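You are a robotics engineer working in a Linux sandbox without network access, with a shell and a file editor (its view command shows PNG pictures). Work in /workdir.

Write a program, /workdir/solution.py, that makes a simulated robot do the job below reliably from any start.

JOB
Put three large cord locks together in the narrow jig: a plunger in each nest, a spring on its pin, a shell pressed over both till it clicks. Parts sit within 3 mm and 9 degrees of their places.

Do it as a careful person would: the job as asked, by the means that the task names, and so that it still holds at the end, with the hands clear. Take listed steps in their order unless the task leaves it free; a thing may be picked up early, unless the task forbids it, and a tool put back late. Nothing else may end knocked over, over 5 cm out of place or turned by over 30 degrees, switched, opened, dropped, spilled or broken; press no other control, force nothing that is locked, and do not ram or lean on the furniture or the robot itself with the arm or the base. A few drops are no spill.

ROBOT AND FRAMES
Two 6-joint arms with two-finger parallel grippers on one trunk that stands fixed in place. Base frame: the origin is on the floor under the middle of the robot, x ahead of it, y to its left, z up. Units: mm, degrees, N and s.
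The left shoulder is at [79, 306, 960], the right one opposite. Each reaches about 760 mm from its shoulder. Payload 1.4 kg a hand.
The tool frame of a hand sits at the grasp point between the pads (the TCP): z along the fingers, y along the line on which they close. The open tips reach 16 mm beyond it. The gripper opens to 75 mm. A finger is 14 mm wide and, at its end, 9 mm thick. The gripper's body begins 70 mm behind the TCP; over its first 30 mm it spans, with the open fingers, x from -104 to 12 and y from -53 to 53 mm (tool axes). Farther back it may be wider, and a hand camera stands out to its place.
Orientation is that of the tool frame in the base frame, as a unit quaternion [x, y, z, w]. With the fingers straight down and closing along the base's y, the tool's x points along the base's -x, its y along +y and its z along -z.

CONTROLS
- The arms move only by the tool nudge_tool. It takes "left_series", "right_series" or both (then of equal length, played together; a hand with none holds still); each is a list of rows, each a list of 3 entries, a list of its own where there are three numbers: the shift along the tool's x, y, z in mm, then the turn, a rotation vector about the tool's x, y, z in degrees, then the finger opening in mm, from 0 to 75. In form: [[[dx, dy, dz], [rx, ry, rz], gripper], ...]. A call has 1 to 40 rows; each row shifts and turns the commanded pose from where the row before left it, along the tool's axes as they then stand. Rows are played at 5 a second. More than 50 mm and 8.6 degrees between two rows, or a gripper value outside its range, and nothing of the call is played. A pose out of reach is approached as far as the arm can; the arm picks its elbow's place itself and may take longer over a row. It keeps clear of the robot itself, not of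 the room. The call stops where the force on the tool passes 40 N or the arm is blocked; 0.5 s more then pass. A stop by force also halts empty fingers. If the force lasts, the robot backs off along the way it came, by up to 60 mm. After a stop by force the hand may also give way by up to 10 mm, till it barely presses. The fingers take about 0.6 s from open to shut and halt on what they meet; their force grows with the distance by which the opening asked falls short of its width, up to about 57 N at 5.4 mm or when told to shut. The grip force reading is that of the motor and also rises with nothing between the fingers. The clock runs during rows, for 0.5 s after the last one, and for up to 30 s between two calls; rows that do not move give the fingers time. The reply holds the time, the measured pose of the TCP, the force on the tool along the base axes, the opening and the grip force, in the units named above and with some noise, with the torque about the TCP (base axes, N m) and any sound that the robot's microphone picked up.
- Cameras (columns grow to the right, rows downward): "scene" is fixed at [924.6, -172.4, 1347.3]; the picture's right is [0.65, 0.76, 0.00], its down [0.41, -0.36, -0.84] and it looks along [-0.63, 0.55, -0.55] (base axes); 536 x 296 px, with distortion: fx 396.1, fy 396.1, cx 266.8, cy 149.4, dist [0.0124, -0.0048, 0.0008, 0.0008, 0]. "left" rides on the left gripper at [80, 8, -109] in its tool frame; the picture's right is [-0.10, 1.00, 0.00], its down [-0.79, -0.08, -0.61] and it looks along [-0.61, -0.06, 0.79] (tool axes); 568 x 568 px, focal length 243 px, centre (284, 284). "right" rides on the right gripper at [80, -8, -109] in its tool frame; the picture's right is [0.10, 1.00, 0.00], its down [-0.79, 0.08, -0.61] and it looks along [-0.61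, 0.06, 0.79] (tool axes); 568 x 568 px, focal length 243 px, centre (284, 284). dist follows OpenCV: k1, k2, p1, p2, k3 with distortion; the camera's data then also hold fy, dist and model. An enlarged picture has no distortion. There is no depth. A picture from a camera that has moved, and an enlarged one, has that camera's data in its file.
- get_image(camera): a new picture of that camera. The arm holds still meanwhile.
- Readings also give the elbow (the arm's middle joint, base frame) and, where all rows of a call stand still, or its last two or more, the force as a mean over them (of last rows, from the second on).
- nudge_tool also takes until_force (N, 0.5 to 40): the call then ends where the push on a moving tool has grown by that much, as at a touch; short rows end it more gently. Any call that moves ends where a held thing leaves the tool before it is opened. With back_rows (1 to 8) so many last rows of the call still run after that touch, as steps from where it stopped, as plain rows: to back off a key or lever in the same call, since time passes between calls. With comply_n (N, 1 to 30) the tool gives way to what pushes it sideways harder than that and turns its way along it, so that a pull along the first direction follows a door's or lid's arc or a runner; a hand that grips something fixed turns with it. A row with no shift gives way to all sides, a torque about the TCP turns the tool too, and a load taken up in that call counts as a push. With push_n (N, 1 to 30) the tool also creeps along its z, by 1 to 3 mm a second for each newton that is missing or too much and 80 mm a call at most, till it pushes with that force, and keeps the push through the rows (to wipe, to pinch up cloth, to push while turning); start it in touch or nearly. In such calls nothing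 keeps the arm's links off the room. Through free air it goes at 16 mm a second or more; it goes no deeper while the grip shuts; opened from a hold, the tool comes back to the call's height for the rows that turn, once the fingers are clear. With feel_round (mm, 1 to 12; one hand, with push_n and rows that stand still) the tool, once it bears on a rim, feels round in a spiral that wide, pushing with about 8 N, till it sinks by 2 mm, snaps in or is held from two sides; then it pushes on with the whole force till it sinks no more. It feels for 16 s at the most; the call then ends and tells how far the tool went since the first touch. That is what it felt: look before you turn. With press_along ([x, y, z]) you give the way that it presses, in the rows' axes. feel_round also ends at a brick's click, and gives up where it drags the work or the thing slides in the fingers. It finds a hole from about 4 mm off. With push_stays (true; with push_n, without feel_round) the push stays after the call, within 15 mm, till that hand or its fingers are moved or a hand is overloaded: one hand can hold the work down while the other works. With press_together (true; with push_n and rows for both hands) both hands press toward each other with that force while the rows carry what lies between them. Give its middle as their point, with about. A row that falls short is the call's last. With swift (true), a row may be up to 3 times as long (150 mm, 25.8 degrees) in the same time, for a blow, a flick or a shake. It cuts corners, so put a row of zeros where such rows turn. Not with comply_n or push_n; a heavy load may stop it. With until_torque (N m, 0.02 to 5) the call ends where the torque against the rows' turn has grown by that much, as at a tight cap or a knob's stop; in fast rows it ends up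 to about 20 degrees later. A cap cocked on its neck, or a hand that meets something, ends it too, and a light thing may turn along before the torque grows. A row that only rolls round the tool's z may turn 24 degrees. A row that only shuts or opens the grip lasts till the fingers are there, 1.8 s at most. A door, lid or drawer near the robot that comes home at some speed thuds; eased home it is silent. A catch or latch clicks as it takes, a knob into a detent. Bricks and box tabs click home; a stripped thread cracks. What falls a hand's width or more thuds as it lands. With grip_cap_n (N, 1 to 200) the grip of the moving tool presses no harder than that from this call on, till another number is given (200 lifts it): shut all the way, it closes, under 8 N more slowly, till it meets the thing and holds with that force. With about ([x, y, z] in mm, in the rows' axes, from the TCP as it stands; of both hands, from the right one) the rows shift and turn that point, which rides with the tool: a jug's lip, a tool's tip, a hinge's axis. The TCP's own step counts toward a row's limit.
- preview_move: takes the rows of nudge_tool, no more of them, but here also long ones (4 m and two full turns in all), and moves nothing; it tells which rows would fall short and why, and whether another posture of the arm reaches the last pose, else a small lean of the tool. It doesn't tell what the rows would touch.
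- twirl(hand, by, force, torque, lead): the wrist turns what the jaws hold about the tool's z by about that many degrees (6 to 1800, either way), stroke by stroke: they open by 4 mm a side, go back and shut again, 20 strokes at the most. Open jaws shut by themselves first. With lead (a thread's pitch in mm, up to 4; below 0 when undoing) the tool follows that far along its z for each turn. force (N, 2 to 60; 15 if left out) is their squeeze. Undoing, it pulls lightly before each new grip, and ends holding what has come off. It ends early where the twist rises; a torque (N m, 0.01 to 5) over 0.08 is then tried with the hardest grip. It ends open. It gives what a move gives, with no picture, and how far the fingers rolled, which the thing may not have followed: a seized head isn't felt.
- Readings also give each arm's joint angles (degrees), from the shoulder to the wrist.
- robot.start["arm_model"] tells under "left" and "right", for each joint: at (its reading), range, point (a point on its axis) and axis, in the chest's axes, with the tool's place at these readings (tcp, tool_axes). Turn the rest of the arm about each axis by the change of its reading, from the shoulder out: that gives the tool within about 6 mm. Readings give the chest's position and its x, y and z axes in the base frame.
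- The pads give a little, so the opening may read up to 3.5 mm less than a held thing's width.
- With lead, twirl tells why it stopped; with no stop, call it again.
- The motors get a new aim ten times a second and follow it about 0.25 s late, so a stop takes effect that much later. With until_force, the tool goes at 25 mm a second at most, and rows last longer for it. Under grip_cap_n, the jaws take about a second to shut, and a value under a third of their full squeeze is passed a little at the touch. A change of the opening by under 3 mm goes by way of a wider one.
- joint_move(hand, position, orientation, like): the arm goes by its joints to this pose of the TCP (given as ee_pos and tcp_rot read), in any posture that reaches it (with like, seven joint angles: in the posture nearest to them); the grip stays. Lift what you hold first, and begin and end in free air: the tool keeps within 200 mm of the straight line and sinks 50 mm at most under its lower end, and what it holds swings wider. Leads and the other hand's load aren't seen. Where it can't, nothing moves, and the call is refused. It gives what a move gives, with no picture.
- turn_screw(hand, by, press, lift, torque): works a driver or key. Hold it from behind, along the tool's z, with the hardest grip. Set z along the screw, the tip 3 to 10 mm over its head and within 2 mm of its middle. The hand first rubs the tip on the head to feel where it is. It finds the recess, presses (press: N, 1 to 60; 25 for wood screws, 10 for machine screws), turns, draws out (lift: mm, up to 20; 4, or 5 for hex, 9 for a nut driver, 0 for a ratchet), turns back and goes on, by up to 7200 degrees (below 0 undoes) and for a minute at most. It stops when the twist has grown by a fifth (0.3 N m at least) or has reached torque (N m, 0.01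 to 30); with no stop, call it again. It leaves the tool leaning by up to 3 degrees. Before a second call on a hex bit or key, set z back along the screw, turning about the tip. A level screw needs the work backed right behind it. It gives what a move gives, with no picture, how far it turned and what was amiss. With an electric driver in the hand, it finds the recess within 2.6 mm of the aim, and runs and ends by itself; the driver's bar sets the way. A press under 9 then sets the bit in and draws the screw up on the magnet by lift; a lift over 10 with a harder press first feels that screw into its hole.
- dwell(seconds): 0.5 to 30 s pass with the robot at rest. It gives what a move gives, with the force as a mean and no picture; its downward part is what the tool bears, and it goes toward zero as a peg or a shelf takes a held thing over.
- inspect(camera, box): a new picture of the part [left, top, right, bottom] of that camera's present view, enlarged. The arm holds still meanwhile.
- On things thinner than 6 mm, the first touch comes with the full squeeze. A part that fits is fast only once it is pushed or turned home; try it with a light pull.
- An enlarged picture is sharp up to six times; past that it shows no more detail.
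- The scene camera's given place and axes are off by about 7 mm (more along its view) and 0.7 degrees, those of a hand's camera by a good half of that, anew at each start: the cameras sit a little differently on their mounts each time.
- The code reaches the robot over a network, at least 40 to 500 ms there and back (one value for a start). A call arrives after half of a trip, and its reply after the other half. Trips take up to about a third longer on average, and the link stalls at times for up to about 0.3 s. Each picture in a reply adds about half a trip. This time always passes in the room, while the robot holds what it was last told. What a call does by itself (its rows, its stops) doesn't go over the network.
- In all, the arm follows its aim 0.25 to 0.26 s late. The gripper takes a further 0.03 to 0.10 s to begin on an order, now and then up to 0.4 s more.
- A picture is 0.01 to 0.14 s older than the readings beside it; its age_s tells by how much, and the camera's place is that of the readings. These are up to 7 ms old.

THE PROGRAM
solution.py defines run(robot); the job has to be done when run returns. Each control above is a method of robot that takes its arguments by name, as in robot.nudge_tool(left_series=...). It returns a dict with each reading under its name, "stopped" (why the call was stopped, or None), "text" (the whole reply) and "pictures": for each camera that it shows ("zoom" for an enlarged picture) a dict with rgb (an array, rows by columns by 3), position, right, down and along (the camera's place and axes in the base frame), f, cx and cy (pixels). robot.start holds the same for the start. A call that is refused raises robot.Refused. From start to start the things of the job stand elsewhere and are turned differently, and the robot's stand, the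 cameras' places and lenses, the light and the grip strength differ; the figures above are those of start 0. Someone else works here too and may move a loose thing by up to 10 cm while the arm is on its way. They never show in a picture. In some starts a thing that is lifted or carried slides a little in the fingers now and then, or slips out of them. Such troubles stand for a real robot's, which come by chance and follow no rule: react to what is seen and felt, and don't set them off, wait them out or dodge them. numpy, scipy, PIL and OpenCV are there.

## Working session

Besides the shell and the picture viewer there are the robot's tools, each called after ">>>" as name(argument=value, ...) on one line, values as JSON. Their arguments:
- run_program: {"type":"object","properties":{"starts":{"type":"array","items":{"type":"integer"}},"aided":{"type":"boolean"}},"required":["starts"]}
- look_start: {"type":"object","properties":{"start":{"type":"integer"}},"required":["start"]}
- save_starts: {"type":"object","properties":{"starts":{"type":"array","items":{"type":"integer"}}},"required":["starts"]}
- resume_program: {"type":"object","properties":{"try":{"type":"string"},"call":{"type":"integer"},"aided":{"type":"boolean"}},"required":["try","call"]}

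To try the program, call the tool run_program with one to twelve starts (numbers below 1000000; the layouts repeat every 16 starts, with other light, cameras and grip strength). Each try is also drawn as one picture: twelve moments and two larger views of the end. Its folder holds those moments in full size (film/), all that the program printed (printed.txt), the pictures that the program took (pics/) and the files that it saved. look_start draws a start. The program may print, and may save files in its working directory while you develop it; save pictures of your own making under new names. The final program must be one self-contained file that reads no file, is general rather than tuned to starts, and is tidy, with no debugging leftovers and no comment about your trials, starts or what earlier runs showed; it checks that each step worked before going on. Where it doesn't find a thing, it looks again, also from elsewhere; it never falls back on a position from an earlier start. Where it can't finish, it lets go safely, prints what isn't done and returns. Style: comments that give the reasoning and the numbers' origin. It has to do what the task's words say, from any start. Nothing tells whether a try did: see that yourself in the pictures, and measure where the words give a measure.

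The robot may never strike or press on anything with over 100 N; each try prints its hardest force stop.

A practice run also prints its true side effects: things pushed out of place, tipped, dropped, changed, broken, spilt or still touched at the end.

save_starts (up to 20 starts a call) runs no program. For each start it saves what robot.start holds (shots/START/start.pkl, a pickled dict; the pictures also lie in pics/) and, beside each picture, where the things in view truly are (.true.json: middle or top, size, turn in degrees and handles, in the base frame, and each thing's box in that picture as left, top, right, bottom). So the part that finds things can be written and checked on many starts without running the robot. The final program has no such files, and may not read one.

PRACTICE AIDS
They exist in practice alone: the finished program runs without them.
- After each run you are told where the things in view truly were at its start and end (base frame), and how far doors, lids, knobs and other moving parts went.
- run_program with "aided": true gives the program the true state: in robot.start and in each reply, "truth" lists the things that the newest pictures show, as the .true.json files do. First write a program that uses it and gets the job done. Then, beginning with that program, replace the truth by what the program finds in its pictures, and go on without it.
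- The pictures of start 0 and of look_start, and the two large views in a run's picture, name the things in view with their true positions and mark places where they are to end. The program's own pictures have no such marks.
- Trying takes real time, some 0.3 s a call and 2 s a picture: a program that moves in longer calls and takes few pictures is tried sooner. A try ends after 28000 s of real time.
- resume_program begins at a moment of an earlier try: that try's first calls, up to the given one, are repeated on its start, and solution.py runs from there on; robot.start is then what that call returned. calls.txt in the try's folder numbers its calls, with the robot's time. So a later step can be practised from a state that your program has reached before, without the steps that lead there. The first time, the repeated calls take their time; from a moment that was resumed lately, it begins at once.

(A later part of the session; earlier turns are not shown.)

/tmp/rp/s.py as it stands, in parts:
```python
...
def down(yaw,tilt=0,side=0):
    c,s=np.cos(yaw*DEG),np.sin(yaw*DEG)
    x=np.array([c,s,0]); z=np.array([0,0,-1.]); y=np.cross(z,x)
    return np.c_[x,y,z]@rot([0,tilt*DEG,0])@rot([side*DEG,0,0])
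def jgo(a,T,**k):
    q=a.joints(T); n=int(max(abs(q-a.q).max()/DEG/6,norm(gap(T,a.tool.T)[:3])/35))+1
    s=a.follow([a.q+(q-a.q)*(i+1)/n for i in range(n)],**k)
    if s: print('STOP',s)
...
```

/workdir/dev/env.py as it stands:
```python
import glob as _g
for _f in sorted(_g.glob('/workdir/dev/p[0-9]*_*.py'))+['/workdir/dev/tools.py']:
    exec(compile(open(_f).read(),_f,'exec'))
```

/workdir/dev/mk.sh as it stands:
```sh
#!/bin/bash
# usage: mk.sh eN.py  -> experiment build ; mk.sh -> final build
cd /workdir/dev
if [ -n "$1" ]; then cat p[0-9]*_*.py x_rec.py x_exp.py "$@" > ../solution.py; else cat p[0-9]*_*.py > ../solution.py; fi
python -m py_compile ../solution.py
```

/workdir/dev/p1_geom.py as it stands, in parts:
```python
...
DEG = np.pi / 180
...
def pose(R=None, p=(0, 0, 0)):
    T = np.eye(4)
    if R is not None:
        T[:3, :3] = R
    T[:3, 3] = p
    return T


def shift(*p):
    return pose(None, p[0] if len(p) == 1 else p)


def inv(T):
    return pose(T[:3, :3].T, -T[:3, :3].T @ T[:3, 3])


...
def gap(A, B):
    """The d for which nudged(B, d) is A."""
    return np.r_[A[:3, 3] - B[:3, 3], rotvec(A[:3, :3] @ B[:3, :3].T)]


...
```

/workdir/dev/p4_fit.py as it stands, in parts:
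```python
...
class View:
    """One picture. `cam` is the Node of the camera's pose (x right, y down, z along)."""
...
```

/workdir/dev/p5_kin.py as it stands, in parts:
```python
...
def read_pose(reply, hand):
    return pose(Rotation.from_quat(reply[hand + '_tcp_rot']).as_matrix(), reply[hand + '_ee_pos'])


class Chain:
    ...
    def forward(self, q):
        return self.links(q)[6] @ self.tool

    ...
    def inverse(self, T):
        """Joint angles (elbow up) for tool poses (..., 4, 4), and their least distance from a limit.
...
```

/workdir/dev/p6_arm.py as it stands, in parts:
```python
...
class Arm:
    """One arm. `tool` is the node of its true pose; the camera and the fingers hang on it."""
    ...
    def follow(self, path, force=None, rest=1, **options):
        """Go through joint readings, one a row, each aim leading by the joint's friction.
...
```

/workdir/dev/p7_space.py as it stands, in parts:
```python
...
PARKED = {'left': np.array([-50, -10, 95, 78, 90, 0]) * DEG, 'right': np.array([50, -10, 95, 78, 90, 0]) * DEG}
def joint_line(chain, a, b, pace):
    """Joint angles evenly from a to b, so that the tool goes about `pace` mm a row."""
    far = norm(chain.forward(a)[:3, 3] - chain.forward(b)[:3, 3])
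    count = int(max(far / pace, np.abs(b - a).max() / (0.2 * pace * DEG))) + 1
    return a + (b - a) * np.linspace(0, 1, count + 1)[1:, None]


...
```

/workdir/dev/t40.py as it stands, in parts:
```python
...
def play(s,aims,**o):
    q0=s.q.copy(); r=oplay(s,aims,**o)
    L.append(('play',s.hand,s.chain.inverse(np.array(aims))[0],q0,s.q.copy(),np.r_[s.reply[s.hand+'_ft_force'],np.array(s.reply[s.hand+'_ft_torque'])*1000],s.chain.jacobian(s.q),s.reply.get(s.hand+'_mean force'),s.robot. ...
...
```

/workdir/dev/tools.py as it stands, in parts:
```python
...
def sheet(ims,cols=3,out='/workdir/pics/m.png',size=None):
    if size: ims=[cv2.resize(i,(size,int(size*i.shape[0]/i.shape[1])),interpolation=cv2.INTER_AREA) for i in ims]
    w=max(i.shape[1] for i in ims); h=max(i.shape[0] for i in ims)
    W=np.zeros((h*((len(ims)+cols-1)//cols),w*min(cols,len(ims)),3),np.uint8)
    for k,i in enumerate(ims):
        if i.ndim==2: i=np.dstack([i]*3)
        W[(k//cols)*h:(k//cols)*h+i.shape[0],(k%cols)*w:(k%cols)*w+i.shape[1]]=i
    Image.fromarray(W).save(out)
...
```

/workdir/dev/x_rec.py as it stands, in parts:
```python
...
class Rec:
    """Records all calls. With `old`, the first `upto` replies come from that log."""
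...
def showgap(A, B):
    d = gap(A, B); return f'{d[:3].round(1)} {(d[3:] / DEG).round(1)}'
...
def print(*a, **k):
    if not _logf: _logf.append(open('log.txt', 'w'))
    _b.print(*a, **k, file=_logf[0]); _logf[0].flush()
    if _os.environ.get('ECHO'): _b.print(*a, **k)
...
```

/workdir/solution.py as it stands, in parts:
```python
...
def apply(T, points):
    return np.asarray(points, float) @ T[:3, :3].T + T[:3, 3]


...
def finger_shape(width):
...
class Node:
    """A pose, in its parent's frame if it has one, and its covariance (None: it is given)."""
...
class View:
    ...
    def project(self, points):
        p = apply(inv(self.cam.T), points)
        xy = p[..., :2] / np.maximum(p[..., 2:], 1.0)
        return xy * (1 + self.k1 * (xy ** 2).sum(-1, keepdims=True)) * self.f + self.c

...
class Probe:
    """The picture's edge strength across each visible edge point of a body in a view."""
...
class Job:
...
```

```bash
cd /workdir/dev; cat > t43.py <<'E'
exec(open('env.py').read())
import pickle,itertools
np.set_printoptions(precision=2,suppress=True,linewidth=230,formatter={'float':lambda x:f'{x:5.2f}'})
for st in (16,3):
    log=pickle.load(open(f'/workdir/runs/017_start{st}/log.pkl','rb')); print(st,open(f'/workdir/runs/017_start{st}/log.txt').read())
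    Rr=[l for l in log if l[0]=='rand']
    S=np.array([np.sign(l[2][-1]-l[1]) for l in Rr]); short=np.array([l[2][-1]-l[3] for l in Rr])/DEG
    dS=S[1:]-S[:-1]
    for j in range(6):
        A=np.c_[dS,np.ones(len(dS))]; c=np.linalg.lstsq(A,short[1:,j],rcond=None)[0]
        print(' j',j,'friction',c,'res',(short[1:,j]-A@c).std().round(2))
    ok=[i for i,l in enumerate(Rr) if l[5] is not None]
    off=np.array([gap(Rr[i][5],Rr[i][4]) for i in ok]); W=np.r_[1,1,1,200,200,200]
    A=np.concatenate([np.c_[-Rr[i][6]*S[i],Rr[i][6],np.zeros((6,0))]*W[:,None] for i in ok]); b=(off*W).ravel()
    c=np.linalg.lstsq(A,b,rcond=None)[0]; res=(b-A@c).reshape(-1,6)/W
    print(' play',c[:6]/DEG,'offset',c[6:]/DEG,'raw sd',off.std(0)*[1,1,1,57,57,57],'res',res.std(0)*[1,1,1,57,57,57],len(ok))
    for tag in('appr1.0','on1.0','appr1.6','on1.6'):
        ls=[l for l in log if l[0]==tag]; ls=ls[1:] if tag=='appr1.0' else ls
        e=np.array([gap(l[4],l[7]) for l in ls]); o=np.array([gap(l[5],l[4]) for l in ls if l[5] is not None])
        print(' ',tag,'miss mean',e.mean(0)*[1,1,1,57,57,57],'sd',e.std(0)*[1,1,1,57,57,57],'| off',o.mean(0)[:3],'sd',o.std(0)*[1,1,1,57,57,57])
E
python t43.py
```

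```text
16   fix left 0.86 [-5.2 -2.7  5.3] [ 0.5 -0.9  1. ]
  fix left 0.86 [-1.6 -1.8 -1.7] [0.1 0.3 0.4]
[-0.    1.19  0.69 -1.88 -0.   -0.  ]

 j 0 friction [ 0.05 -0.00 -0.01 -0.02 -0.01  0.01  0.00] res 0.09
 j 1 friction [ 0.00  0.28 -0.01  0.01  0.02  0.01  0.00] res 0.09
 j 2 friction [-0.03 -0.03  0.10 -0.00 -0.03 -0.01 -0.00] res 0.17
 j 3 friction [ 0.01  0.05  0.00  0.50  0.05  0.03 -0.01] res 0.19
 j 4 friction [-0.01  0.00 -0.00 -0.06  0.40  0.04  0.01] res 0.15
 j 5 friction [ 0.02 -0.01 -0.02 -0.04 -0.03  0.49 -0.00] res 0.15
 play [ 0.14  0.05  0.02  0.02  0.07  0.05] offset [ 0.77 -2.82  4.15 -2.66  1.87  1.53] raw sd [ 0.50  1.14  0.52  0.16  0.10  0.15] res [ 0.25  0.32  0.24  0.17  0.06  0.05] 44
  appr1.0 miss mean [-0.04 -0.09 -0.13 -0.00 -0.01 -0.01] sd [ 0.42  0.41  0.38  0.10  0.20  0.10] | off [-7.32 -3.79  3.83] sd [ 0.12  0.13  0.08  0.01  0.01  0.02]
  on1.0 miss mean [ 0.16  0.18  0.06 -0.00  0.01 -0.00] sd [ 0.52  0.45  0.57  0.06  0.09  0.03] | off [-7.16 -4.03  3.87] sd [ 0.09  0.26  0.04  0.01  0.02  0.02]
  appr1.6 miss mean [-0.11  0.01 -0.06 -0.01  0.03  0.01] sd [ 0.71  0.41  0.57  0.10  0.15  0.08] | off [-7.32 -3.88  3.81] sd [ 0.14  0.12  0.12  0.01  0.01  0.01]
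  on1.6 miss mean [ 0.30 -0.10  0.09  0.03 -0.03  0.00] sd [ 0.66  0.22  0.57  0.03  0.09  0.01] | off [-7.17 -3.78  3.84] sd [ 0.09  0.08  0.06  0.01  0.01  0.01]
3   fix right 0.96 [ 4.1  2.3 -3.1] [-2.3  1.3  1.9]
  fix right 0.96 [ 2.2 -2.5 -1.2] [-0.5  0.1 -0. ]
[-0.    0.93  0.65 -1.58 -0.   -0.  ]

 j 0 friction [ 0.04 -0.01  0.00  0.01  0.02  0.00 -0.00] res 0.08
 j 1 friction [-0.03  0.37  0.07  0.06  0.00 -0.03 -0.00] res 0.19
 j 2 friction [ 0.02 -0.07 -0.04 -0.11 -0.04  0.03  0.01] res 0.38
 j 3 friction [ 0.01  0.03  0.06  0.67  0.00  0.00 -0.00] res 0.38
 j 4 friction [-0.01 -0.03  0.01  0.04  0.50 -0.00 -0.00] res 0.19
 j 5 friction [ 0.00 -0.07 -0.06  0.02 -0.01  0.54 -0.01] res 0.12
 play [ 0.15  0.09 -0.01  0.02  0.06  0.03] offset [ 0.23  3.42 -5.80  4.67  0.35 -2.17] raw sd [ 0.99  1.41  0.98  0.09  0.13  0.14] res [ 0.36  0.68  0.25  0.06  0.09  0.07] 44
  appr1.0 miss mean [-0.08 -0.28 -0.75 -0.06  0.01  0.01] sd [ 0.97  0.74  1.24  0.14  0.21  0.13] | off [ 4.55  1.50 -7.26] sd [ 0.11  0.11  0.18  0.01  0.03  0.01]
  on1.0 miss mean [ 0.36  0.18  1.52  0.06 -0.08 -0.03] sd [ 0.51  0.63  1.62  0.14  0.19  0.02] | off [ 4.65  1.83 -7.24] sd [ 0.11  0.16  0.17  0.03  0.02  0.02]
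  appr1.6 miss mean [ 0.15 -0.06 -0.07  0.01  0.01  0.04] sd [ 0.89  0.92  1.34  0.24  0.19  0.12] | off [ 4.52  1.51 -7.26] sd [ 0.08  0.08  0.17  0.02  0.02  0.01]
  on1.6 miss mean [-0.30  0.01 -0.04 -0.01  0.02 -0.03] sd [ 0.78  0.53  1.36  0.04  0.06  0.01] | off [ 4.62  1.78 -7.34] sd [ 0.10  0.19  0.14  0.02  0.02  0.01]
```

```bash
cd /workdir/dev; cat > t44.py <<'E'
exec(open('env.py').read())
import pickle,itertools
np.set_printoptions(precision=2,suppress=True,linewidth=230,formatter={'float':lambda x:f'{x:5.2f}'})
for st,h in((16,'left'),(3,'right')):
    f=open(f'/workdir/runs/017_start{st}/rec.pkl','rb'); s=pickle.load(f); C=[]
    try:
        while 1: C.append(pickle.load(f))
    except EOFError: pass
    mount=inv(read_pose(s,h))@View(s['pictures'][h]).read
    d=[gap(View(list(b[2]['pictures'].values())[0]).read@inv(mount),read_pose(a[2],h)) for a,b in zip(C,C[1:]) if a[0]=='nudge_tool' and b[0]=='inspect' and b[1]['camera']==h and h+'_series' in a[1]]
    d=np.array(d[2:]); print(st,'reply vs picture',d.mean(0)[:3],d.std(0)*[1,1,1,57,57,57],abs(d).max(0)[:3])
    log=pickle.load(open(f'/workdir/runs/017_start{st}/log.pkl','rb'))
    if st==3:
      for l in log[44:]: print(l[0],gap(l[4],l[7])[:3],(l[3]-l[2][-1])/DEG)
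E
python t44.py
```

```text
16 reply vs picture [ 0.07 -0.06 -0.03] [ 0.25  0.25  0.27  0.08  0.06  0.07] [ 0.62  1.08  1.53]
3 reply vs picture [-0.05 -0.11 -0.05] [ 0.28  0.21  0.29  0.06  0.07  0.06] [ 0.99  0.61  1.23]
appr1.0 [-4.21 -0.28  1.81] [-0.13 -0.36 -0.25  1.58 -1.20  0.04]
on1.0 [ 0.64  0.47  2.06] [ 0.01 -0.20  0.04 -0.13  0.02  0.01]
appr1.0 [ 0.56 -0.72  0.25] [-0.08 -0.00 -0.06  0.07 -0.05 -0.24]
appr1.0 [-1.16 -0.75 -2.95] [ 0.06  0.16  0.23 -0.06  0.21  0.11]
on1.0 [ 1.03  0.72  3.91] [ 0.00 -0.23 -0.40  0.41  0.01  0.03]
appr1.0 [ 1.29 -1.21 -2.58] [-0.11  0.45 -0.33  0.06  0.18 -0.12]
appr1.0 [-1.97 -0.81 -1.65] [-0.05 -0.09  0.37  0.11 -0.38 -0.15]
on1.0 [ 0.71  0.65  3.40] [ 0.02 -0.36  0.07 -0.10  0.03  0.05]
appr1.0 [-0.02  0.20 -0.88] [ 0.01  0.09  0.05 -0.16 -0.04 -0.13]
appr1.0 [ 0.84 -0.21 -0.12] [-0.07  0.15 -0.25  0.09 -0.01  0.01]
on1.0 [-0.09 -0.25  0.59] [-0.02 -0.08 -0.02  0.15 -0.01  0.02]
appr1.0 [ 0.60 -0.31 -0.55] [-0.05  0.18 -0.24  0.14 -0.00 -0.03]
appr1.0 [-1.10 -0.56 -1.91] [ 0.03 -0.04  0.48 -0.32  0.04  0.03]
on1.0 [ 0.18  0.33  1.05] [ 0.02 -0.12  0.06 -0.09  0.02  0.03]
appr1.0 [ 1.02  1.17  1.08] [ 0.02 -0.02  0.01 -0.41 -0.05 -0.05]
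appr1.0 [ 0.12  0.41  0.74] [ 0.01 -0.00 -0.16  0.13 -0.02  0.08]
on1.0 [-0.58 -1.19 -1.16] [-0.06  0.08 -0.07  0.36 -0.00 -0.02]
appr1.0 [-0.91  0.75 -0.73] [ 0.24 -0.15  0.56 -0.61  0.45 -0.06]
appr1.0 [-0.20 -1.29  0.30] [-0.12 -0.22  0.31 -0.05 -0.10  0.05]
on1.0 [ 0.62  0.53  0.76] [ 0.01  0.08 -0.30  0.15  0.00  0.01]
appr1.6 [ 0.92  0.15 -0.62] [-0.13  0.29 -0.42  0.16 -0.37 -0.19]
on1.6 [-1.42 -0.35 -1.35] [ 0.06 -0.13  0.52 -0.29  0.04  0.06]
appr1.6 [ 2.04  1.69  2.32] [-0.04  0.25 -0.86  0.32 -0.16  0.17]
appr1.6 [-1.54 -1.58 -0.79] [-0.00 -0.30  0.62 -0.09  0.06 -0.26]
on1.6 [-0.22 -0.01 -0.54] [ 0.03  0.02  0.09 -0.09  0.07  0.05]
appr1.6 [ 0.77  1.16  1.06] [-0.01  0.23 -0.70  0.47 -0.17  0.09]
appr1.6 [ 0.04 -1.09 -1.23] [-0.06  0.10  0.00  0.09  0.06 -0.13]
on1.6 [-0.16  0.16  0.29] [ 0.03 -0.04 -0.00  0.04  0.04  0.04]
appr1.6 [-0.44 -0.88 -0.85] [ 0.00 -0.23  0.72 -0.61  0.17 -0.04]
appr1.6 [-0.90  0.09 -0.84] [-0.03 -0.07  0.32 -0.22 -0.24  0.19]
on1.6 [ 0.78  1.18  2.24] [ 0.06  0.03 -0.56  0.42  0.05  0.08]
appr1.6 [ 0.25 -1.28 -1.98] [-0.09  0.41 -0.57  0.67  0.01 -0.27]
appr1.6 [ 0.87  0.29  2.46] [-0.07 -0.42  0.54 -0.72 -0.20 -0.12]
on1.6 [-0.82 -0.52 -1.58] [ 0.00 -0.03  0.40 -0.29 -0.00  0.02]
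appr1.6 [ 0.65  0.44 -0.28] [-0.00  0.16 -0.20 -0.04  0.04  0.19]
appr1.6 [-0.38  0.08  0.97] [ 0.03 -0.04 -0.25  0.45  0.00  0.04]
on1.6 [-1.00 -0.37 -0.90] [ 0.03 -0.10  0.37 -0.18  0.04  0.05]
appr1.6 [ 0.15  0.54  0.26] [ 0.05  0.05 -0.14  0.04  0.01 -0.20]
appr1.6 [-0.52 -0.34 -1.44] [ 0.04  0.02  0.27 -0.22  0.14  0.04]
on1.6 [ 0.75 -0.02  1.58] [-0.05 -0.04 -0.30  0.30 -0.02 -0.02]
```

```bash
cd /workdir/dev; cat > e11.py <<'E'
def run(robot,old=None):
    R=Rec(robot,old); log=[]; L=Arm(R,'right'); L.opening=14.; ch=L.chain
    P=pose(down(215,-40),[551,39,850]); H=Arm(R,'left'); H.follow(joint_line(H.chain,H.q,PARKED['left'],35))
    jgo(L,P); q0=ch.inverse(L.aim)[0]
    down10=ch.inverse(shift(0,0,-10)@ch.forward(q0))[0]-q0
    sg=np.where(np.abs(down10)>.1*DEG,np.sign(down10),1)
    runin=sg*np.maximum(np.abs(down10),np.array([.6,1,.9,1.2,1.2,1.2])*DEG)
    prof={'3':[1,1,.67,.33,0,0],'ease':[1,1,.65,.38,.19,.07,0,0],'10':[1,*np.linspace(1,0,11),0],'ease12':[1,*np.linspace(1,0,13)**2,0],'dither':[1,1,.6,.2,-.2,.15,-.1,.05,0,0]}
    for rep in range(9):
        for tag,p in prof.items():
            L.play([ch.forward(q0-runin*s) for s in p]); log.append((tag,rep,L.read.copy(),L.q.copy()))
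            T=ch.forward(q0)
            for k,steps in enumerate({'3':[[4,8,8]],'ease':[[2.5,5,6.7,7.6,8,8]],'10':[[1,2,3,4,5,6,7,8,8]],'ease12':[[1,2,2],[3,4,4],[5,6,6],[7,8,8]],'dither':[]}[tag]):
                L.play([shift(0,0,-s)@T for s in steps]); log.append((tag+f'on{k}',rep,shift(0,0,steps[-1])@L.read,L.q.copy()))
    _pk.dump(log,open('log.pkl','wb'))
E
./mk.sh e11.py; cat > t45.py <<'E'
exec(open('env.py').read())
import pickle,glob,sys
np.set_printoptions(precision=2,suppress=True,linewidth=230,formatter={'float':lambda x:f'{x:5.2f}'})
for d in sorted(glob.glob(f'/workdir/runs/{sys.argv[1]}*')):
    log=pickle.load(open(d+'/log.pkl','rb')); P=np.array([l[2][:3,3] for l in log]); n=np.arange(len(P))
    trend=np.polyval(np.polyfit(n,P,3),n[:,None]); print(d,'drift',trend[-1]-trend[0])
    for tag in dict.fromkeys(l[0] for l in log):
        E=(P-trend)[[l[0]==tag for l in log]]; print(f'{tag:10s}',E.mean(0),E.std(0))
E
```

```text
(no output)
```

>>> run_program(starts=[3,19], aided=true)

```text
start 3: the program ran to its end; ended at 239 s after 110 calls; force stops 0; side effects: none; picture: runs/018_start3/film.png
truly, at the start (base frame, mm): large lock plunger middle [356.0, -90.0, 755.0], turned -134.0 degrees; large lock spring middle [338.0, 93.0, 748.0], turned -122.0 degrees; large lock plunger middle [586.0, -228.0, 752.0], turned 72.0 degrees; large lock plunger middle [604.0, -92.0, 752.0], turned -106.0 degrees; large lock shell middle [458.0, -203.0, 754.0], turned -88.0 degrees; large lock shell middle [317.0, -56.0, 754.0], turned -159.0 degrees; large lock shell middle [430.0, -27.0, 763.0], turned -18.0 degrees; buckle prong half middle [140.0, 120.0, 746.0], turned -53.0 degrees; buckle socket half middle [206.0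, 187.0, 746.0], turned -43.0 degrees; lock parts board middle [453.0, -59.0, 756.0], turned -45.0 degrees; buckle socket half middle [141.0, 253.0, 746.0], turned -37.0 degrees; leaflet middle [647.0, 163.0, 873.0], turned -26.0 degrees
truly, at the end (base frame, mm): large lock plunger middle [356.0, -90.0, 755.0], turned -134.0 degrees; large lock plunger middle [586.0, -228.0, 752.0], turned 72.0 degrees; large lock plunger middle [604.0, -92.0, 752.0], turned -106.0 degrees; large lock shell middle [458.0, -203.0, 754.0], turned -88.0 degrees; large lock shell middle [317.0, -56.0, 754.0], turned -159.0 degrees; large lock shell middle [430.0, -27.0, 763.0], turned -18.0 degrees; leaflet middle [647.0, 163.0, 873.0], turned -26.0 degrees; lock parts board middle [453.0, -59.0, 756.0], turned -45.0 degrees; leaflet middle [342.0, 519.0, 873.0], turned -45.0 degrees; buckle socket half middle [141.0, 253.0, 746.0], turned -37.0 degrees; buckle socket half middle [206.0, 187.0, 746.0], turned -43.0 degrees; buckle prong half middle [140.0, 120.0, 746.0], turned -53.0 degrees

start 19: the program ran to its end; ended at 232 s after 110 calls; force stops 0; side effects: none; picture: runs/018_start19/film.png
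truly, at the start (base frame, mm): large lock plunger middle [356.0, -90.0, 755.0], turned -134.0 degrees; large lock spring middle [338.0, 93.0, 748.0], turned -122.0 degrees; large lock plunger middle [586.0, -228.0, 752.0], turned 72.0 degrees; large lock plunger middle [604.0, -92.0, 752.0], turned -106.0 degrees; large lock shell middle [458.0, -203.0, 754.0], turned -88.0 degrees; large lock shell middle [317.0, -56.0, 754.0], turned -159.0 degrees; large lock shell middle [430.0, -27.0, 763.0], turned -18.0 degrees; buckle prong half middle [140.0, 120.0, 746.0], turned -53.0 degrees; buckle socket half middle [206.0, 187.0, 746.0], turned -43.0 degrees; lock parts board middle [453.0, -59.0, 756.0], turned -45.0 degrees; buckle socket half middle [141.0, 253.0, 746.0], turned -37.0 degrees; leaflet middle [647.0, 163.0, 873.0], turned -26.0 degrees
truly, at the end (base frame, mm): large lock plunger middle [356.0, -90.0, 755.0], turned -134.0 degrees; large lock plunger middle [586.0, -228.0, 752.0], turned 72.0 degrees; large lock plunger middle [604.0, -92.0, 752.0], turned -106.0 degrees; large lock shell middle [458.0, -203.0, 754.0], turned -88.0 degrees; large lock shell middle [317.0, -56.0, 754.0], turned -159.0 degrees; large lock shell middle [430.0, -27.0, 763.0], turned -18.0 degrees; leaflet middle [647.0, 163.0, 873.0], turned -26.0 degrees; lock parts board middle [453.0, -59.0, 756.0], turned -45.0 degrees; leaflet middle [342.0, 519.0, 873.0], turned -45.0 degrees; buckle socket half middle [141.0, 253.0, 746.0], turned -37.0 degrees; buckle socket half middle [206.0, 187.0, 746.0], turned -43.0 degrees; buckle prong half middle [140.0, 120.0, 746.0], turned -53.0 degrees
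```

```bash
cd /workdir/dev; python t45.py 018
```

```text
/workdir/runs/018_start19 drift [ 6.33  3.31 -2.70]
3          [-0.32 -0.33 -0.55] [ 0.40  0.58  1.53]
3on0       [ 0.00 -0.14  0.88] [ 0.46  0.35  0.57]
ease       [ 0.37  0.18  0.03] [ 0.75  0.54  0.98]
easeon0    [-0.03  0.03  0.11] [ 0.28  0.57  0.44]
10         [-0.41 -0.45 -0.98] [ 0.70  0.52  1.37]
10on0      [-0.13  0.23  0.35] [ 0.16  0.34  0.45]
ease12     [ 0.21 -0.02 -0.37] [ 0.71  0.82  1.10]
ease12on0  [ 0.26  0.05  0.33] [ 0.45  0.39  0.78]
ease12on1  [-0.01  0.02 -0.05] [ 0.47  0.23  1.11]
ease12on2  [ 0.05  0.11  0.29] [ 0.44  0.23  0.54]
ease12on3  [ 0.05  0.28  0.64] [ 0.47  0.43  0.63]
dither     [-0.04  0.03 -0.68] [ 0.40  0.31  0.25]
/workdir/runs/018_start3 drift [ 5.95  2.97 -2.90]
3          [ 0.09 -0.03  0.04] [ 0.43  0.62  1.46]
3on0       [ 0.18  0.07  0.70] [ 0.24  0.36  0.44]
ease       [ 0.39  0.04 -0.05] [ 0.60  0.43  1.02]
easeon0    [ 0.15  0.04  0.64] [ 0.24  0.29  0.49]
10         [-0.51 -0.20 -0.54] [ 0.41  0.41  0.61]
10on0      [-0.29  0.07 -0.05] [ 0.54  0.42  0.46]
ease12     [-0.44 -0.12 -0.85] [ 0.45  0.43  0.66]
ease12on0  [-0.19  0.02  0.15] [ 0.25  0.66  0.82]
ease12on1  [-0.02 -0.01  0.09] [ 0.39  0.40  0.78]
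ease12on2  [ 0.06  0.05  0.17] [ 0.39  0.32  0.62]
ease12on3  [ 0.09  0.07  0.14] [ 0.40  0.24  0.78]
dither     [ 0.47 -0.01 -0.45] [ 0.81  0.72  0.93]
```

```bash
cd /workdir/dev; python - <<'E'
import cv2,numpy as np
ims=[cv2.imread(f'/workdir/runs/015_start{s}/w{n:04d}.jpg') for s,n in((0,100),(0,109),(1,77),(1,88))]
cv2.imwrite('/workdir/pics/m.png',np.vstack([np.hstack([cv2.resize(i,(1000,500),interpolation=cv2.INTER_AREA) for i in ims[k:k+2]]) for k in(0,2)]))
E
```

```text
(no output)
```

View /workdir/pics/m.png

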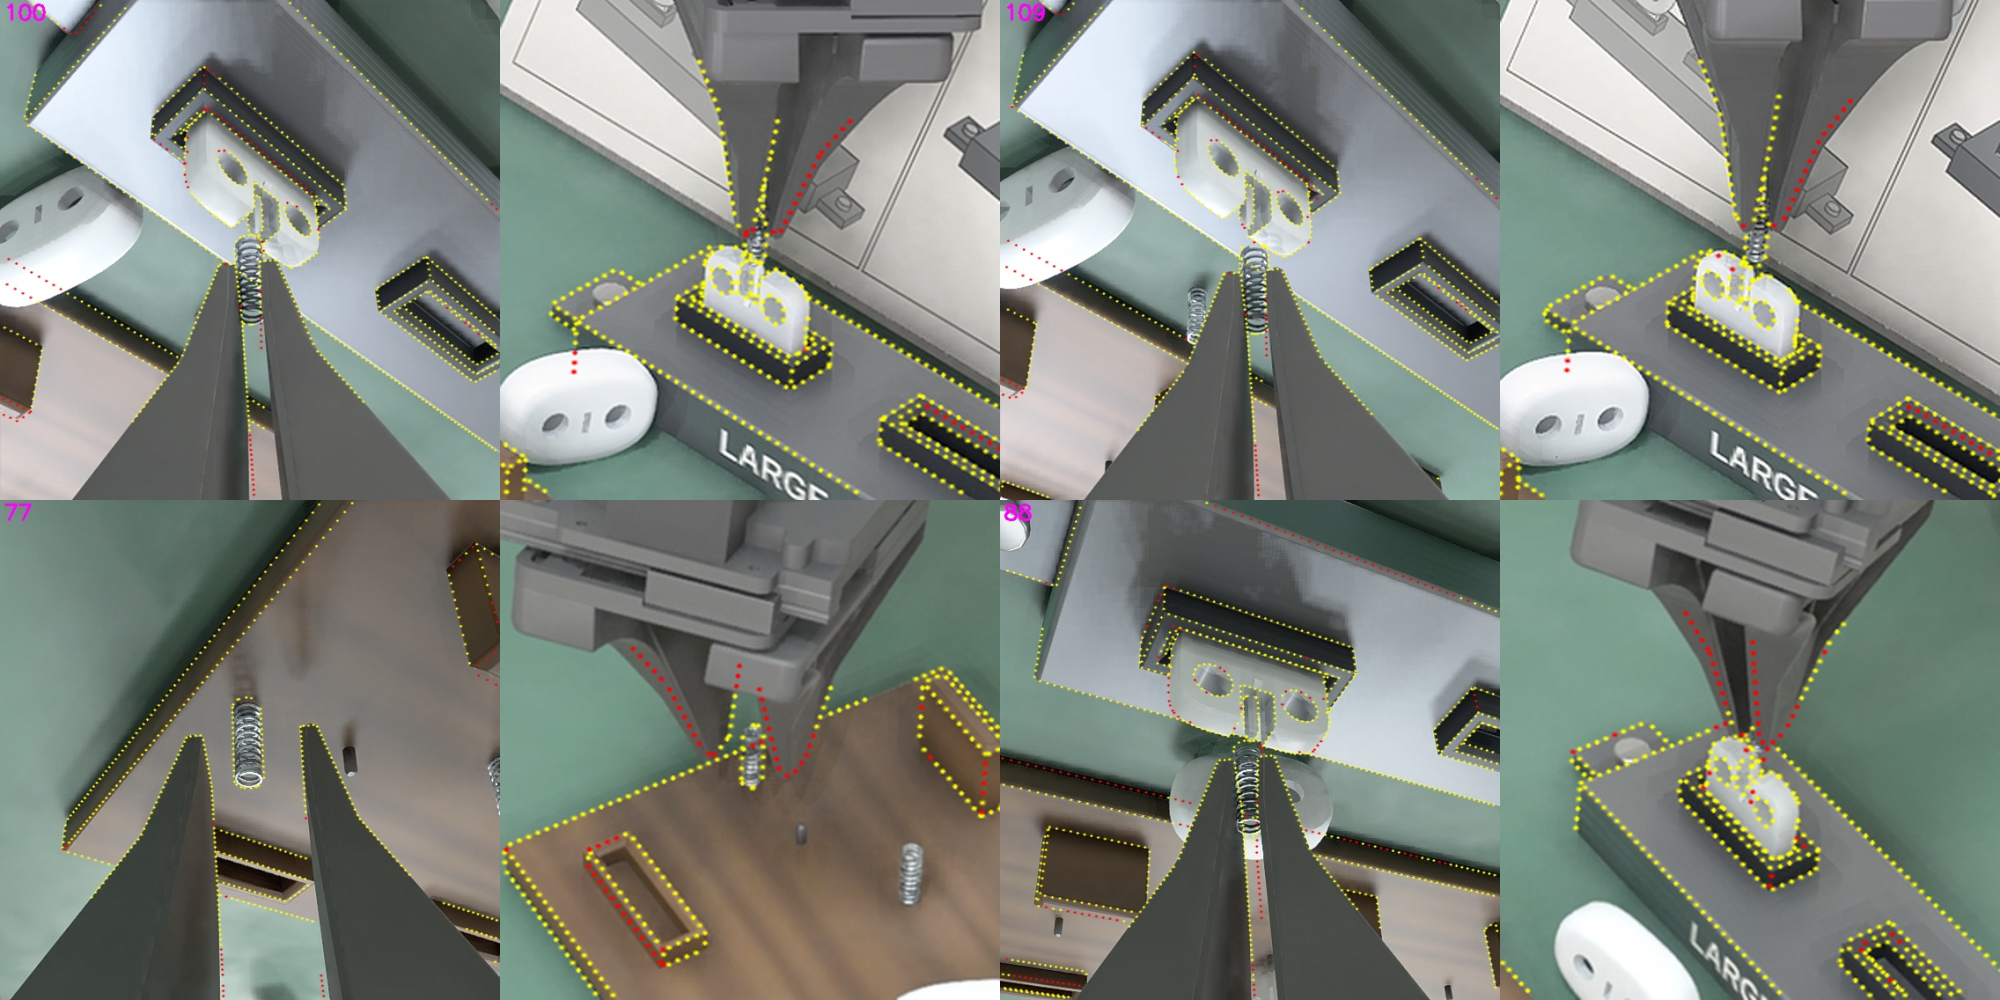

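```bash
cd /workdir/dev; sed -n 17,70p tools.py; cat > t46.py <<'E'
# replay a run, keeping the views of each watch
import sys,os,pickle,glob
run=glob.glob(f'/workdir/runs/{sys.argv[1]}*')[0]
src=open('/workdir/runs/015_start0/solution.py').read()
os.makedirs('/tmp/rp',exist_ok=True); os.chdir('/tmp/rp')
G={'__name__':'x'}; exec(compile(src,'sol','exec'),G); globals().update({k:v for k,v in G.items() if k not in('print',)})
L=[]; J=[]
def shot(n,views,bodies):
    a=J[0].arm; B=J[0].bench
    L.append(dict(n=n,tool=a.tool.T.copy(),width=a.width,mount=a.camera.node.local,scene=B.scene.node.T,jig=B.jig.T,board=B.board.T,parts=[(p.kind.name,p.T.copy()) for p in B.parts],held=J[0].held is not None))
G['shot']=shot
oi=Job.__init__
def init(s,r): oi(s,r); J.append(s)
Job.__init__=init
try: G['run'](None,run+'/rec.pkl')
except SystemExit as e: print(e)
pickle.dump(L,open(f'/workdir/dev/vw_{sys.argv[1]}.pkl','wb'))
E
export OMP_NUM_THREADS=1; (timeout 500 python t46.py 015_start0 & timeout 500 python t46.py 015_start1; wait); timeout 300 python t46.py 014
cat > t47.py <<'E'
exec(open('env.py').read())
import pickle,glob
def calls(run):
    f=open(glob.glob(f'/workdir/runs/{run}*')[0]+'/rec.pkl','rb'); C=[('start',{},pickle.load(f))]
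    try:
        while 1: C.append(pickle.load(f))
    except EOFError: return C
def pic(c): return list(c[2]['pictures'].values())[0]
if __name__=='__main__':
  ims=[]
  for run,ns in(('014',(40,60,90,128,134)),('015_start0',(83,100)),('015_start1',(37,54,88))):
    C=calls(run); L=pickle.load(open(f'vw_{run}.pkl','rb'))
    for n in ns:
        l=min(L,key=lambda l:abs(l['n']-n)); v=View(pic(C[l['n']]),Node(l['scene'])); u,w=v.project(apply(l['tool'],[-8,0,-8])).astype(int)
        u=np.clip(u,70,466); w=np.clip(w,70,226)
        im=(255*(v.rgb/255.)**.6).astype(np.uint8)[w-70:w+70,u-70:u+70]; im=cv2.resize(im,None,fx=2.85,fy=2.85,interpolation=cv2.INTER_CUBIC)
        p=Probe(v,Node(l['tool'],finger_shape(l['width'])),[],4,6)
        for a,b in (p.uv-[u-70,w-70]+.5)*2.85: cv2.circle(im,(int(a),int(b)),1,(255,255,0),-1)
        ims.append(im)
  sheet(ims,5)
E
python t47.py
```

```text
def sheet(ims,cols=3,out='/workdir/pics/m.png',size=None):
    if size: ims=[cv2.resize(i,(size,int(size*i.shape[0]/i.shape[1])),interpolation=cv2.INTER_AREA) for i in ims]
    w=max(i.shape[1] for i in ims); h=max(i.shape[0] for i in ims)
    W=np.zeros((h*((len(ims)+cols-1)//cols),w*min(cols,len(ims)),3),np.uint8)
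    for k,i in enumerate(ims):
        if i.ndim==2: i=np.dstack([i]*3)
        W[(k//cols)*h:(k//cols)*h+i.shape[0],(k%cols)*w:(k%cols)*w+i.shape[1]]=i
    Image.fromarray(W).save(out)
np.set_printoptions(precision=2,suppress=True,linewidth=170)
from scipy.spatial import cKDTree
def calib(pairs,P,free,blurs=(4,3,2,1.5,1,1),others=(),sig=2.0,verbose=True):
    """bodies have .make(P)->Shape"""
    bodies=list({id(b):b for b in [b for _,b in pairs]+list(others)}.values())
    nodes=list({id(n):n for v,b in pairs for n in (v.cam,b) if n.info is not None}.values())
    slot={id(n):slice(6*k,6*k+6) for k,n in enumerate(nodes)}; N=6*len(nodes); size=N+len(free); P0=dict(P)
    for blur in blurs:
        makers={b.make for b in bodies}
        base={m:m(P) for m in makers}
        for b in bodies: b.shape=base[b.make]
        eps=0.05
        pert={m:[m(dict(P,**{k:P[k]+eps})) for k in free] for m in makers}
        probes=[p for p in (Probe(v,b,bodies,2.5*blur+2,4) for v,b in pairs) if p.n]
        H0,g0,rows=np.zeros((size,size)),np.zeros(size),[]
        for n in nodes: H0[slot[id(n)],slot[id(n)]]=n.info; g0[slot[id(n)]]=n.info@gap(n.prior,n.T)
        for k,name in enumerate(free): H0[N+k,N+k]=1/sig**2; g0[N+k]=(P0[name]-P[name])/sig**2
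        for p in probes:
            J=np.zeros((p.n,size))
            for n,part in((p.body,p.by_body),(p.view.cam,p.by_cam)):
                if n.info is not None: J[:,slot[id(n)]]=part
            bi=inv(p.body.T); eye=apply(bi,p.view.cam.T[:3,3]); loc=apply(bi,p.points); pl=p.by_body[:,:3]@p.body.T[:3,:3]
            for k,s in enumerate(pert[p.body.make]):
                if s.edges.shape==p.body.shape.edges.shape and np.allclose(s.edges,p.body.shape.edges): continue
                a,b,n0,n1=s.edges.transpose(1,0,2); sight=unit(eye-(a+b)/2); f0,f1=(n0*sight).sum(1),(n1*sight).sum(1)
                seen=(f0*f1<0)|(s.sharp&(np.minimum(f0,f1)>0.1)); a=a[seen]; d=b[seen]-a
                t=np.clip(((loc[:,None]-a)*d).sum(2)/(d*d).sum(1),0,1); q=a+t[...,None]*d-loc[:,None]
                dist=np.linalg.norm(q,axis=2); j=dist.argmin(1); q=q[np.arange(p.n),j]
                J[:,N+k]=np.where(dist.min(1)<1.5,np.clip((q*pl).sum(1)/eps,-3*np.linalg.norm(pl,axis=1),3*np.linalg.norm(pl,axis=1)),0)
            rows.append(J)
        d=np.zeros(size)
        for _ in range(8):
            H,g=H0.copy(),g0.copy()
            for p,J in zip(probes,rows):
                t,s=p.pull(J@d,blur); JW=J.T*(s/max(2.,blur)**2); H+=JW@J; g+=JW@t
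            d=np.linalg.solve(H,g)
        for n in nodes: n.T=nudged(n.T,d[slot[id(n)]])
        for k,name in enumerate(free): P[name]+=d[N+k]
    sd=np.sqrt(np.diag(np.linalg.inv(H)))[N:]
    for b in bodies: b.shape=b.make(P)
    if verbose:
        print(' '.join(f'{k}={P[k]:.2f}({s:.2f})' for k,s in zip(free,sd)))
        print('support',[round(Probe(v,b,bodies,4).support(),2) for v,b in pairs])
def body(make,P,T,**k):
    b=Node(T,make(P),**k); b.make=make; return b
def showgap(A,B):Traceback (most recent call last):
  File "/workdir/dev/t46.py", line 15, in <module>
    try: G['run'](None,run+'/rec.pkl')
                       ~~~^~~~~~~~~~~
TypeError: unsupported operand type(s) for +: 'function' and 'str'
Traceback (most recent call last):
  File "/workdir/dev/t46.py", line 15, in <module>
    try: G['run'](None,run+'/rec.pkl')
                       ~~~^~~~~~~~~~~
TypeError: unsupported operand type(s) for +: 'function' and 'str'
Traceback (most recent call last):
  File "/workdir/dev/t46.py", line 15, in <module>
    try: G['run'](None,run+'/rec.pkl')
                       ~~~^~~~~~~~~~~
TypeError: unsupported operand type(s) for +: 'function' and 'str'
Traceback (most recent call last):
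  File "/workdir/dev/t47.py", line 12, in <module>
    C=calls(run); L=pickle.load(open(f'vw_{run}.pkl','rb'))
                                ~~~~^^^^^^^^^^^^^^^^^^^^^^
FileNotFoundError: [Errno 2] No such file or directory: 'vw_014.pkl'
```

View /workdir/pics/m.png

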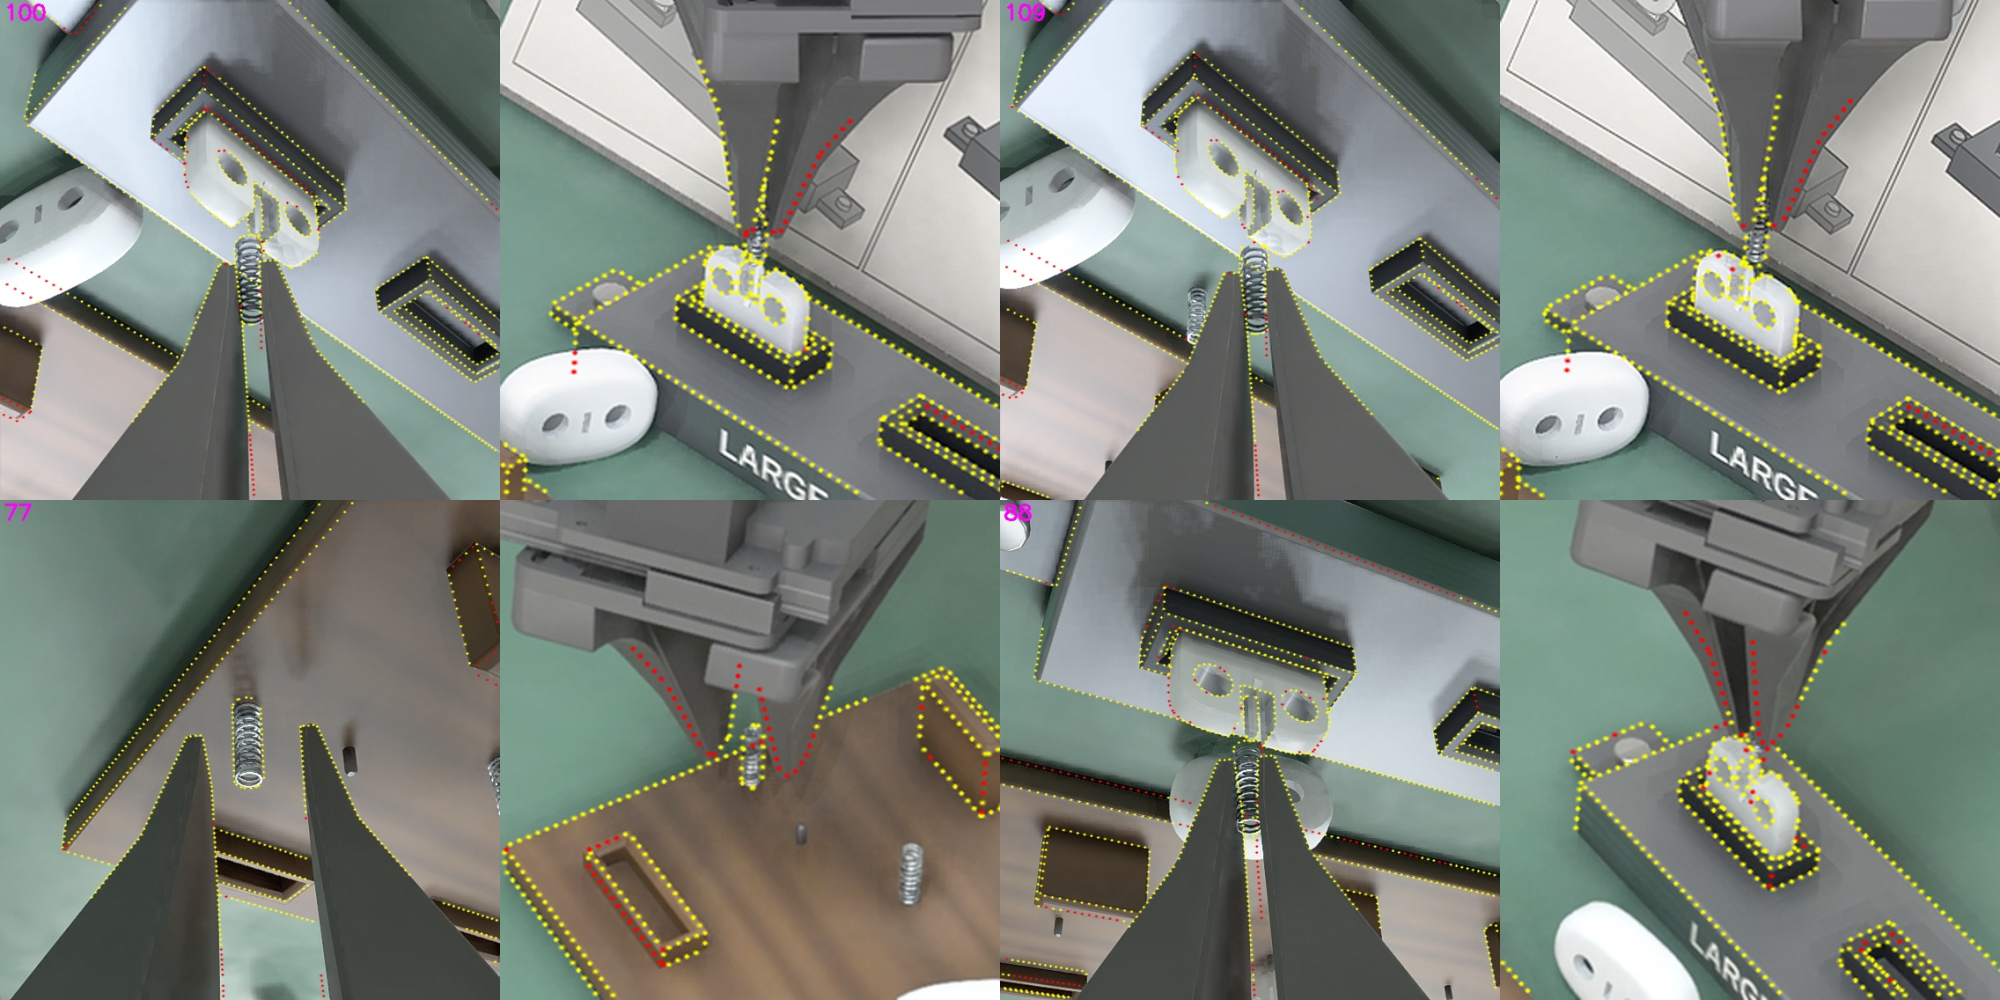

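```bash
cd /workdir/dev; sed -i "s/^run=glob/RUN=glob/; s/G\['run'\](None,run+/G['run'](None,RUN+/" t46.py; export OMP_NUM_THREADS=1; (timeout 500 python t46.py 015_start0 & timeout 500 python t46.py 015_start1; wait); timeout 300 python t46.py 014; python t47.py && python -c "
from PIL import Image; print(Image.open('/workdir/pics/m.png').size)"
```

```text
end of log
(1995, 798)
```

View /workdir/pics/m.png

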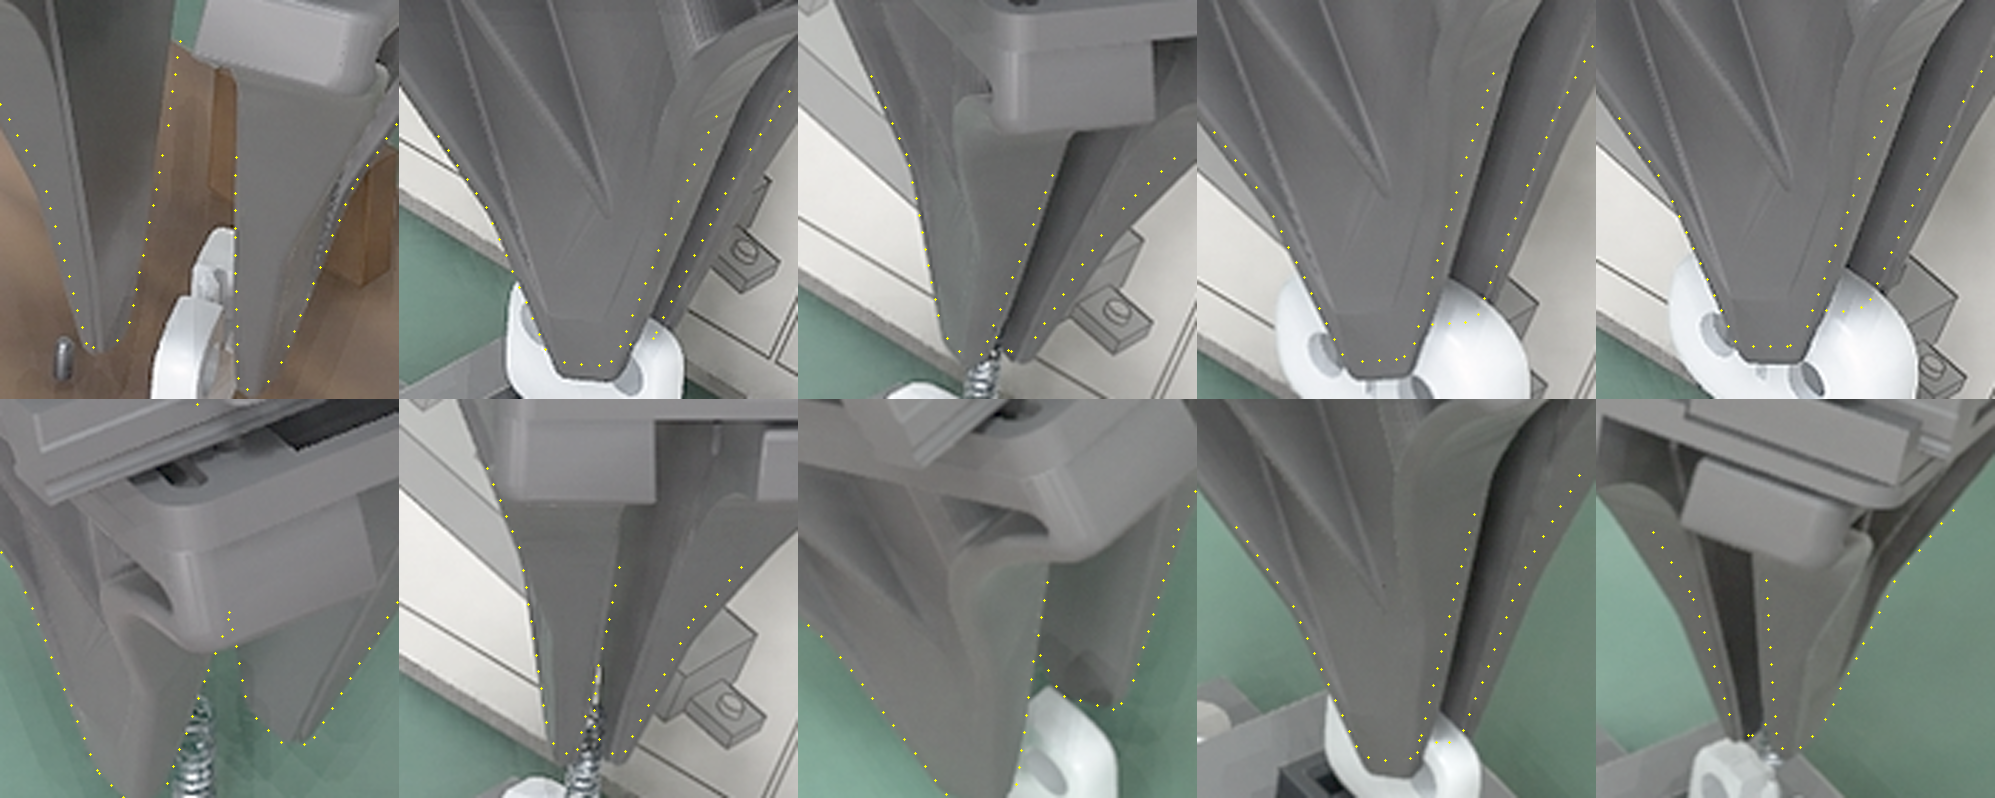

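```bash
cd /workdir/dev; cat > t48.py <<'E'
exec(open('t47.py').read().split("if __name__")[0])
ims=[]
for run,ns in(('014',(40,60,128)),('015_start0',(100,)),('015_start1',(37,54))):
    C=calls(run); L=pickle.load(open(f'vw_{run}.pkl','rb'))
    given=inv(read_pose(C[0][2],'left'))@View(C[0][2]['pictures']['left']).read
    print(run,showgap(L[0]['mount'],given))
    for n in ns:
        l=min(L,key=lambda l:abs(l['n']-n)); v=View(pic(C[l['n']-1]),Node(l['tool']@l['mount'])); u,w=v.project(apply(l['tool'],[5,0,6])).astype(int)
        u=np.clip(u,110,458); w=np.clip(w,110,458)
        im=(255*(v.rgb/255.)**.6).astype(np.uint8)[w-110:w+110,u-110:u+110]; im=cv2.resize(im,None,fx=2.85,fy=2.85,interpolation=cv2.INTER_CUBIC)
        p=Probe(v,Node(l['tool'],finger_shape(l['width'])),[],4,5)
        for a,b in (p.uv-[u-110,w-110]+.5)*2.85: cv2.circle(im,(int(a),int(b)),1,(255,255,0),-1)
        ims.append(im)
sheet(ims,3)
E
python t48.py
```

```text
014 [-5.7 -0.8  0.3] [0.09 0.04 0.02]
015_start0 [-5.7 -0.8  0.3] [0.09 0.04 0.03]
015_start1 [1.3 3.  2.6] [-0.05 -0.36  0.5 ]
```

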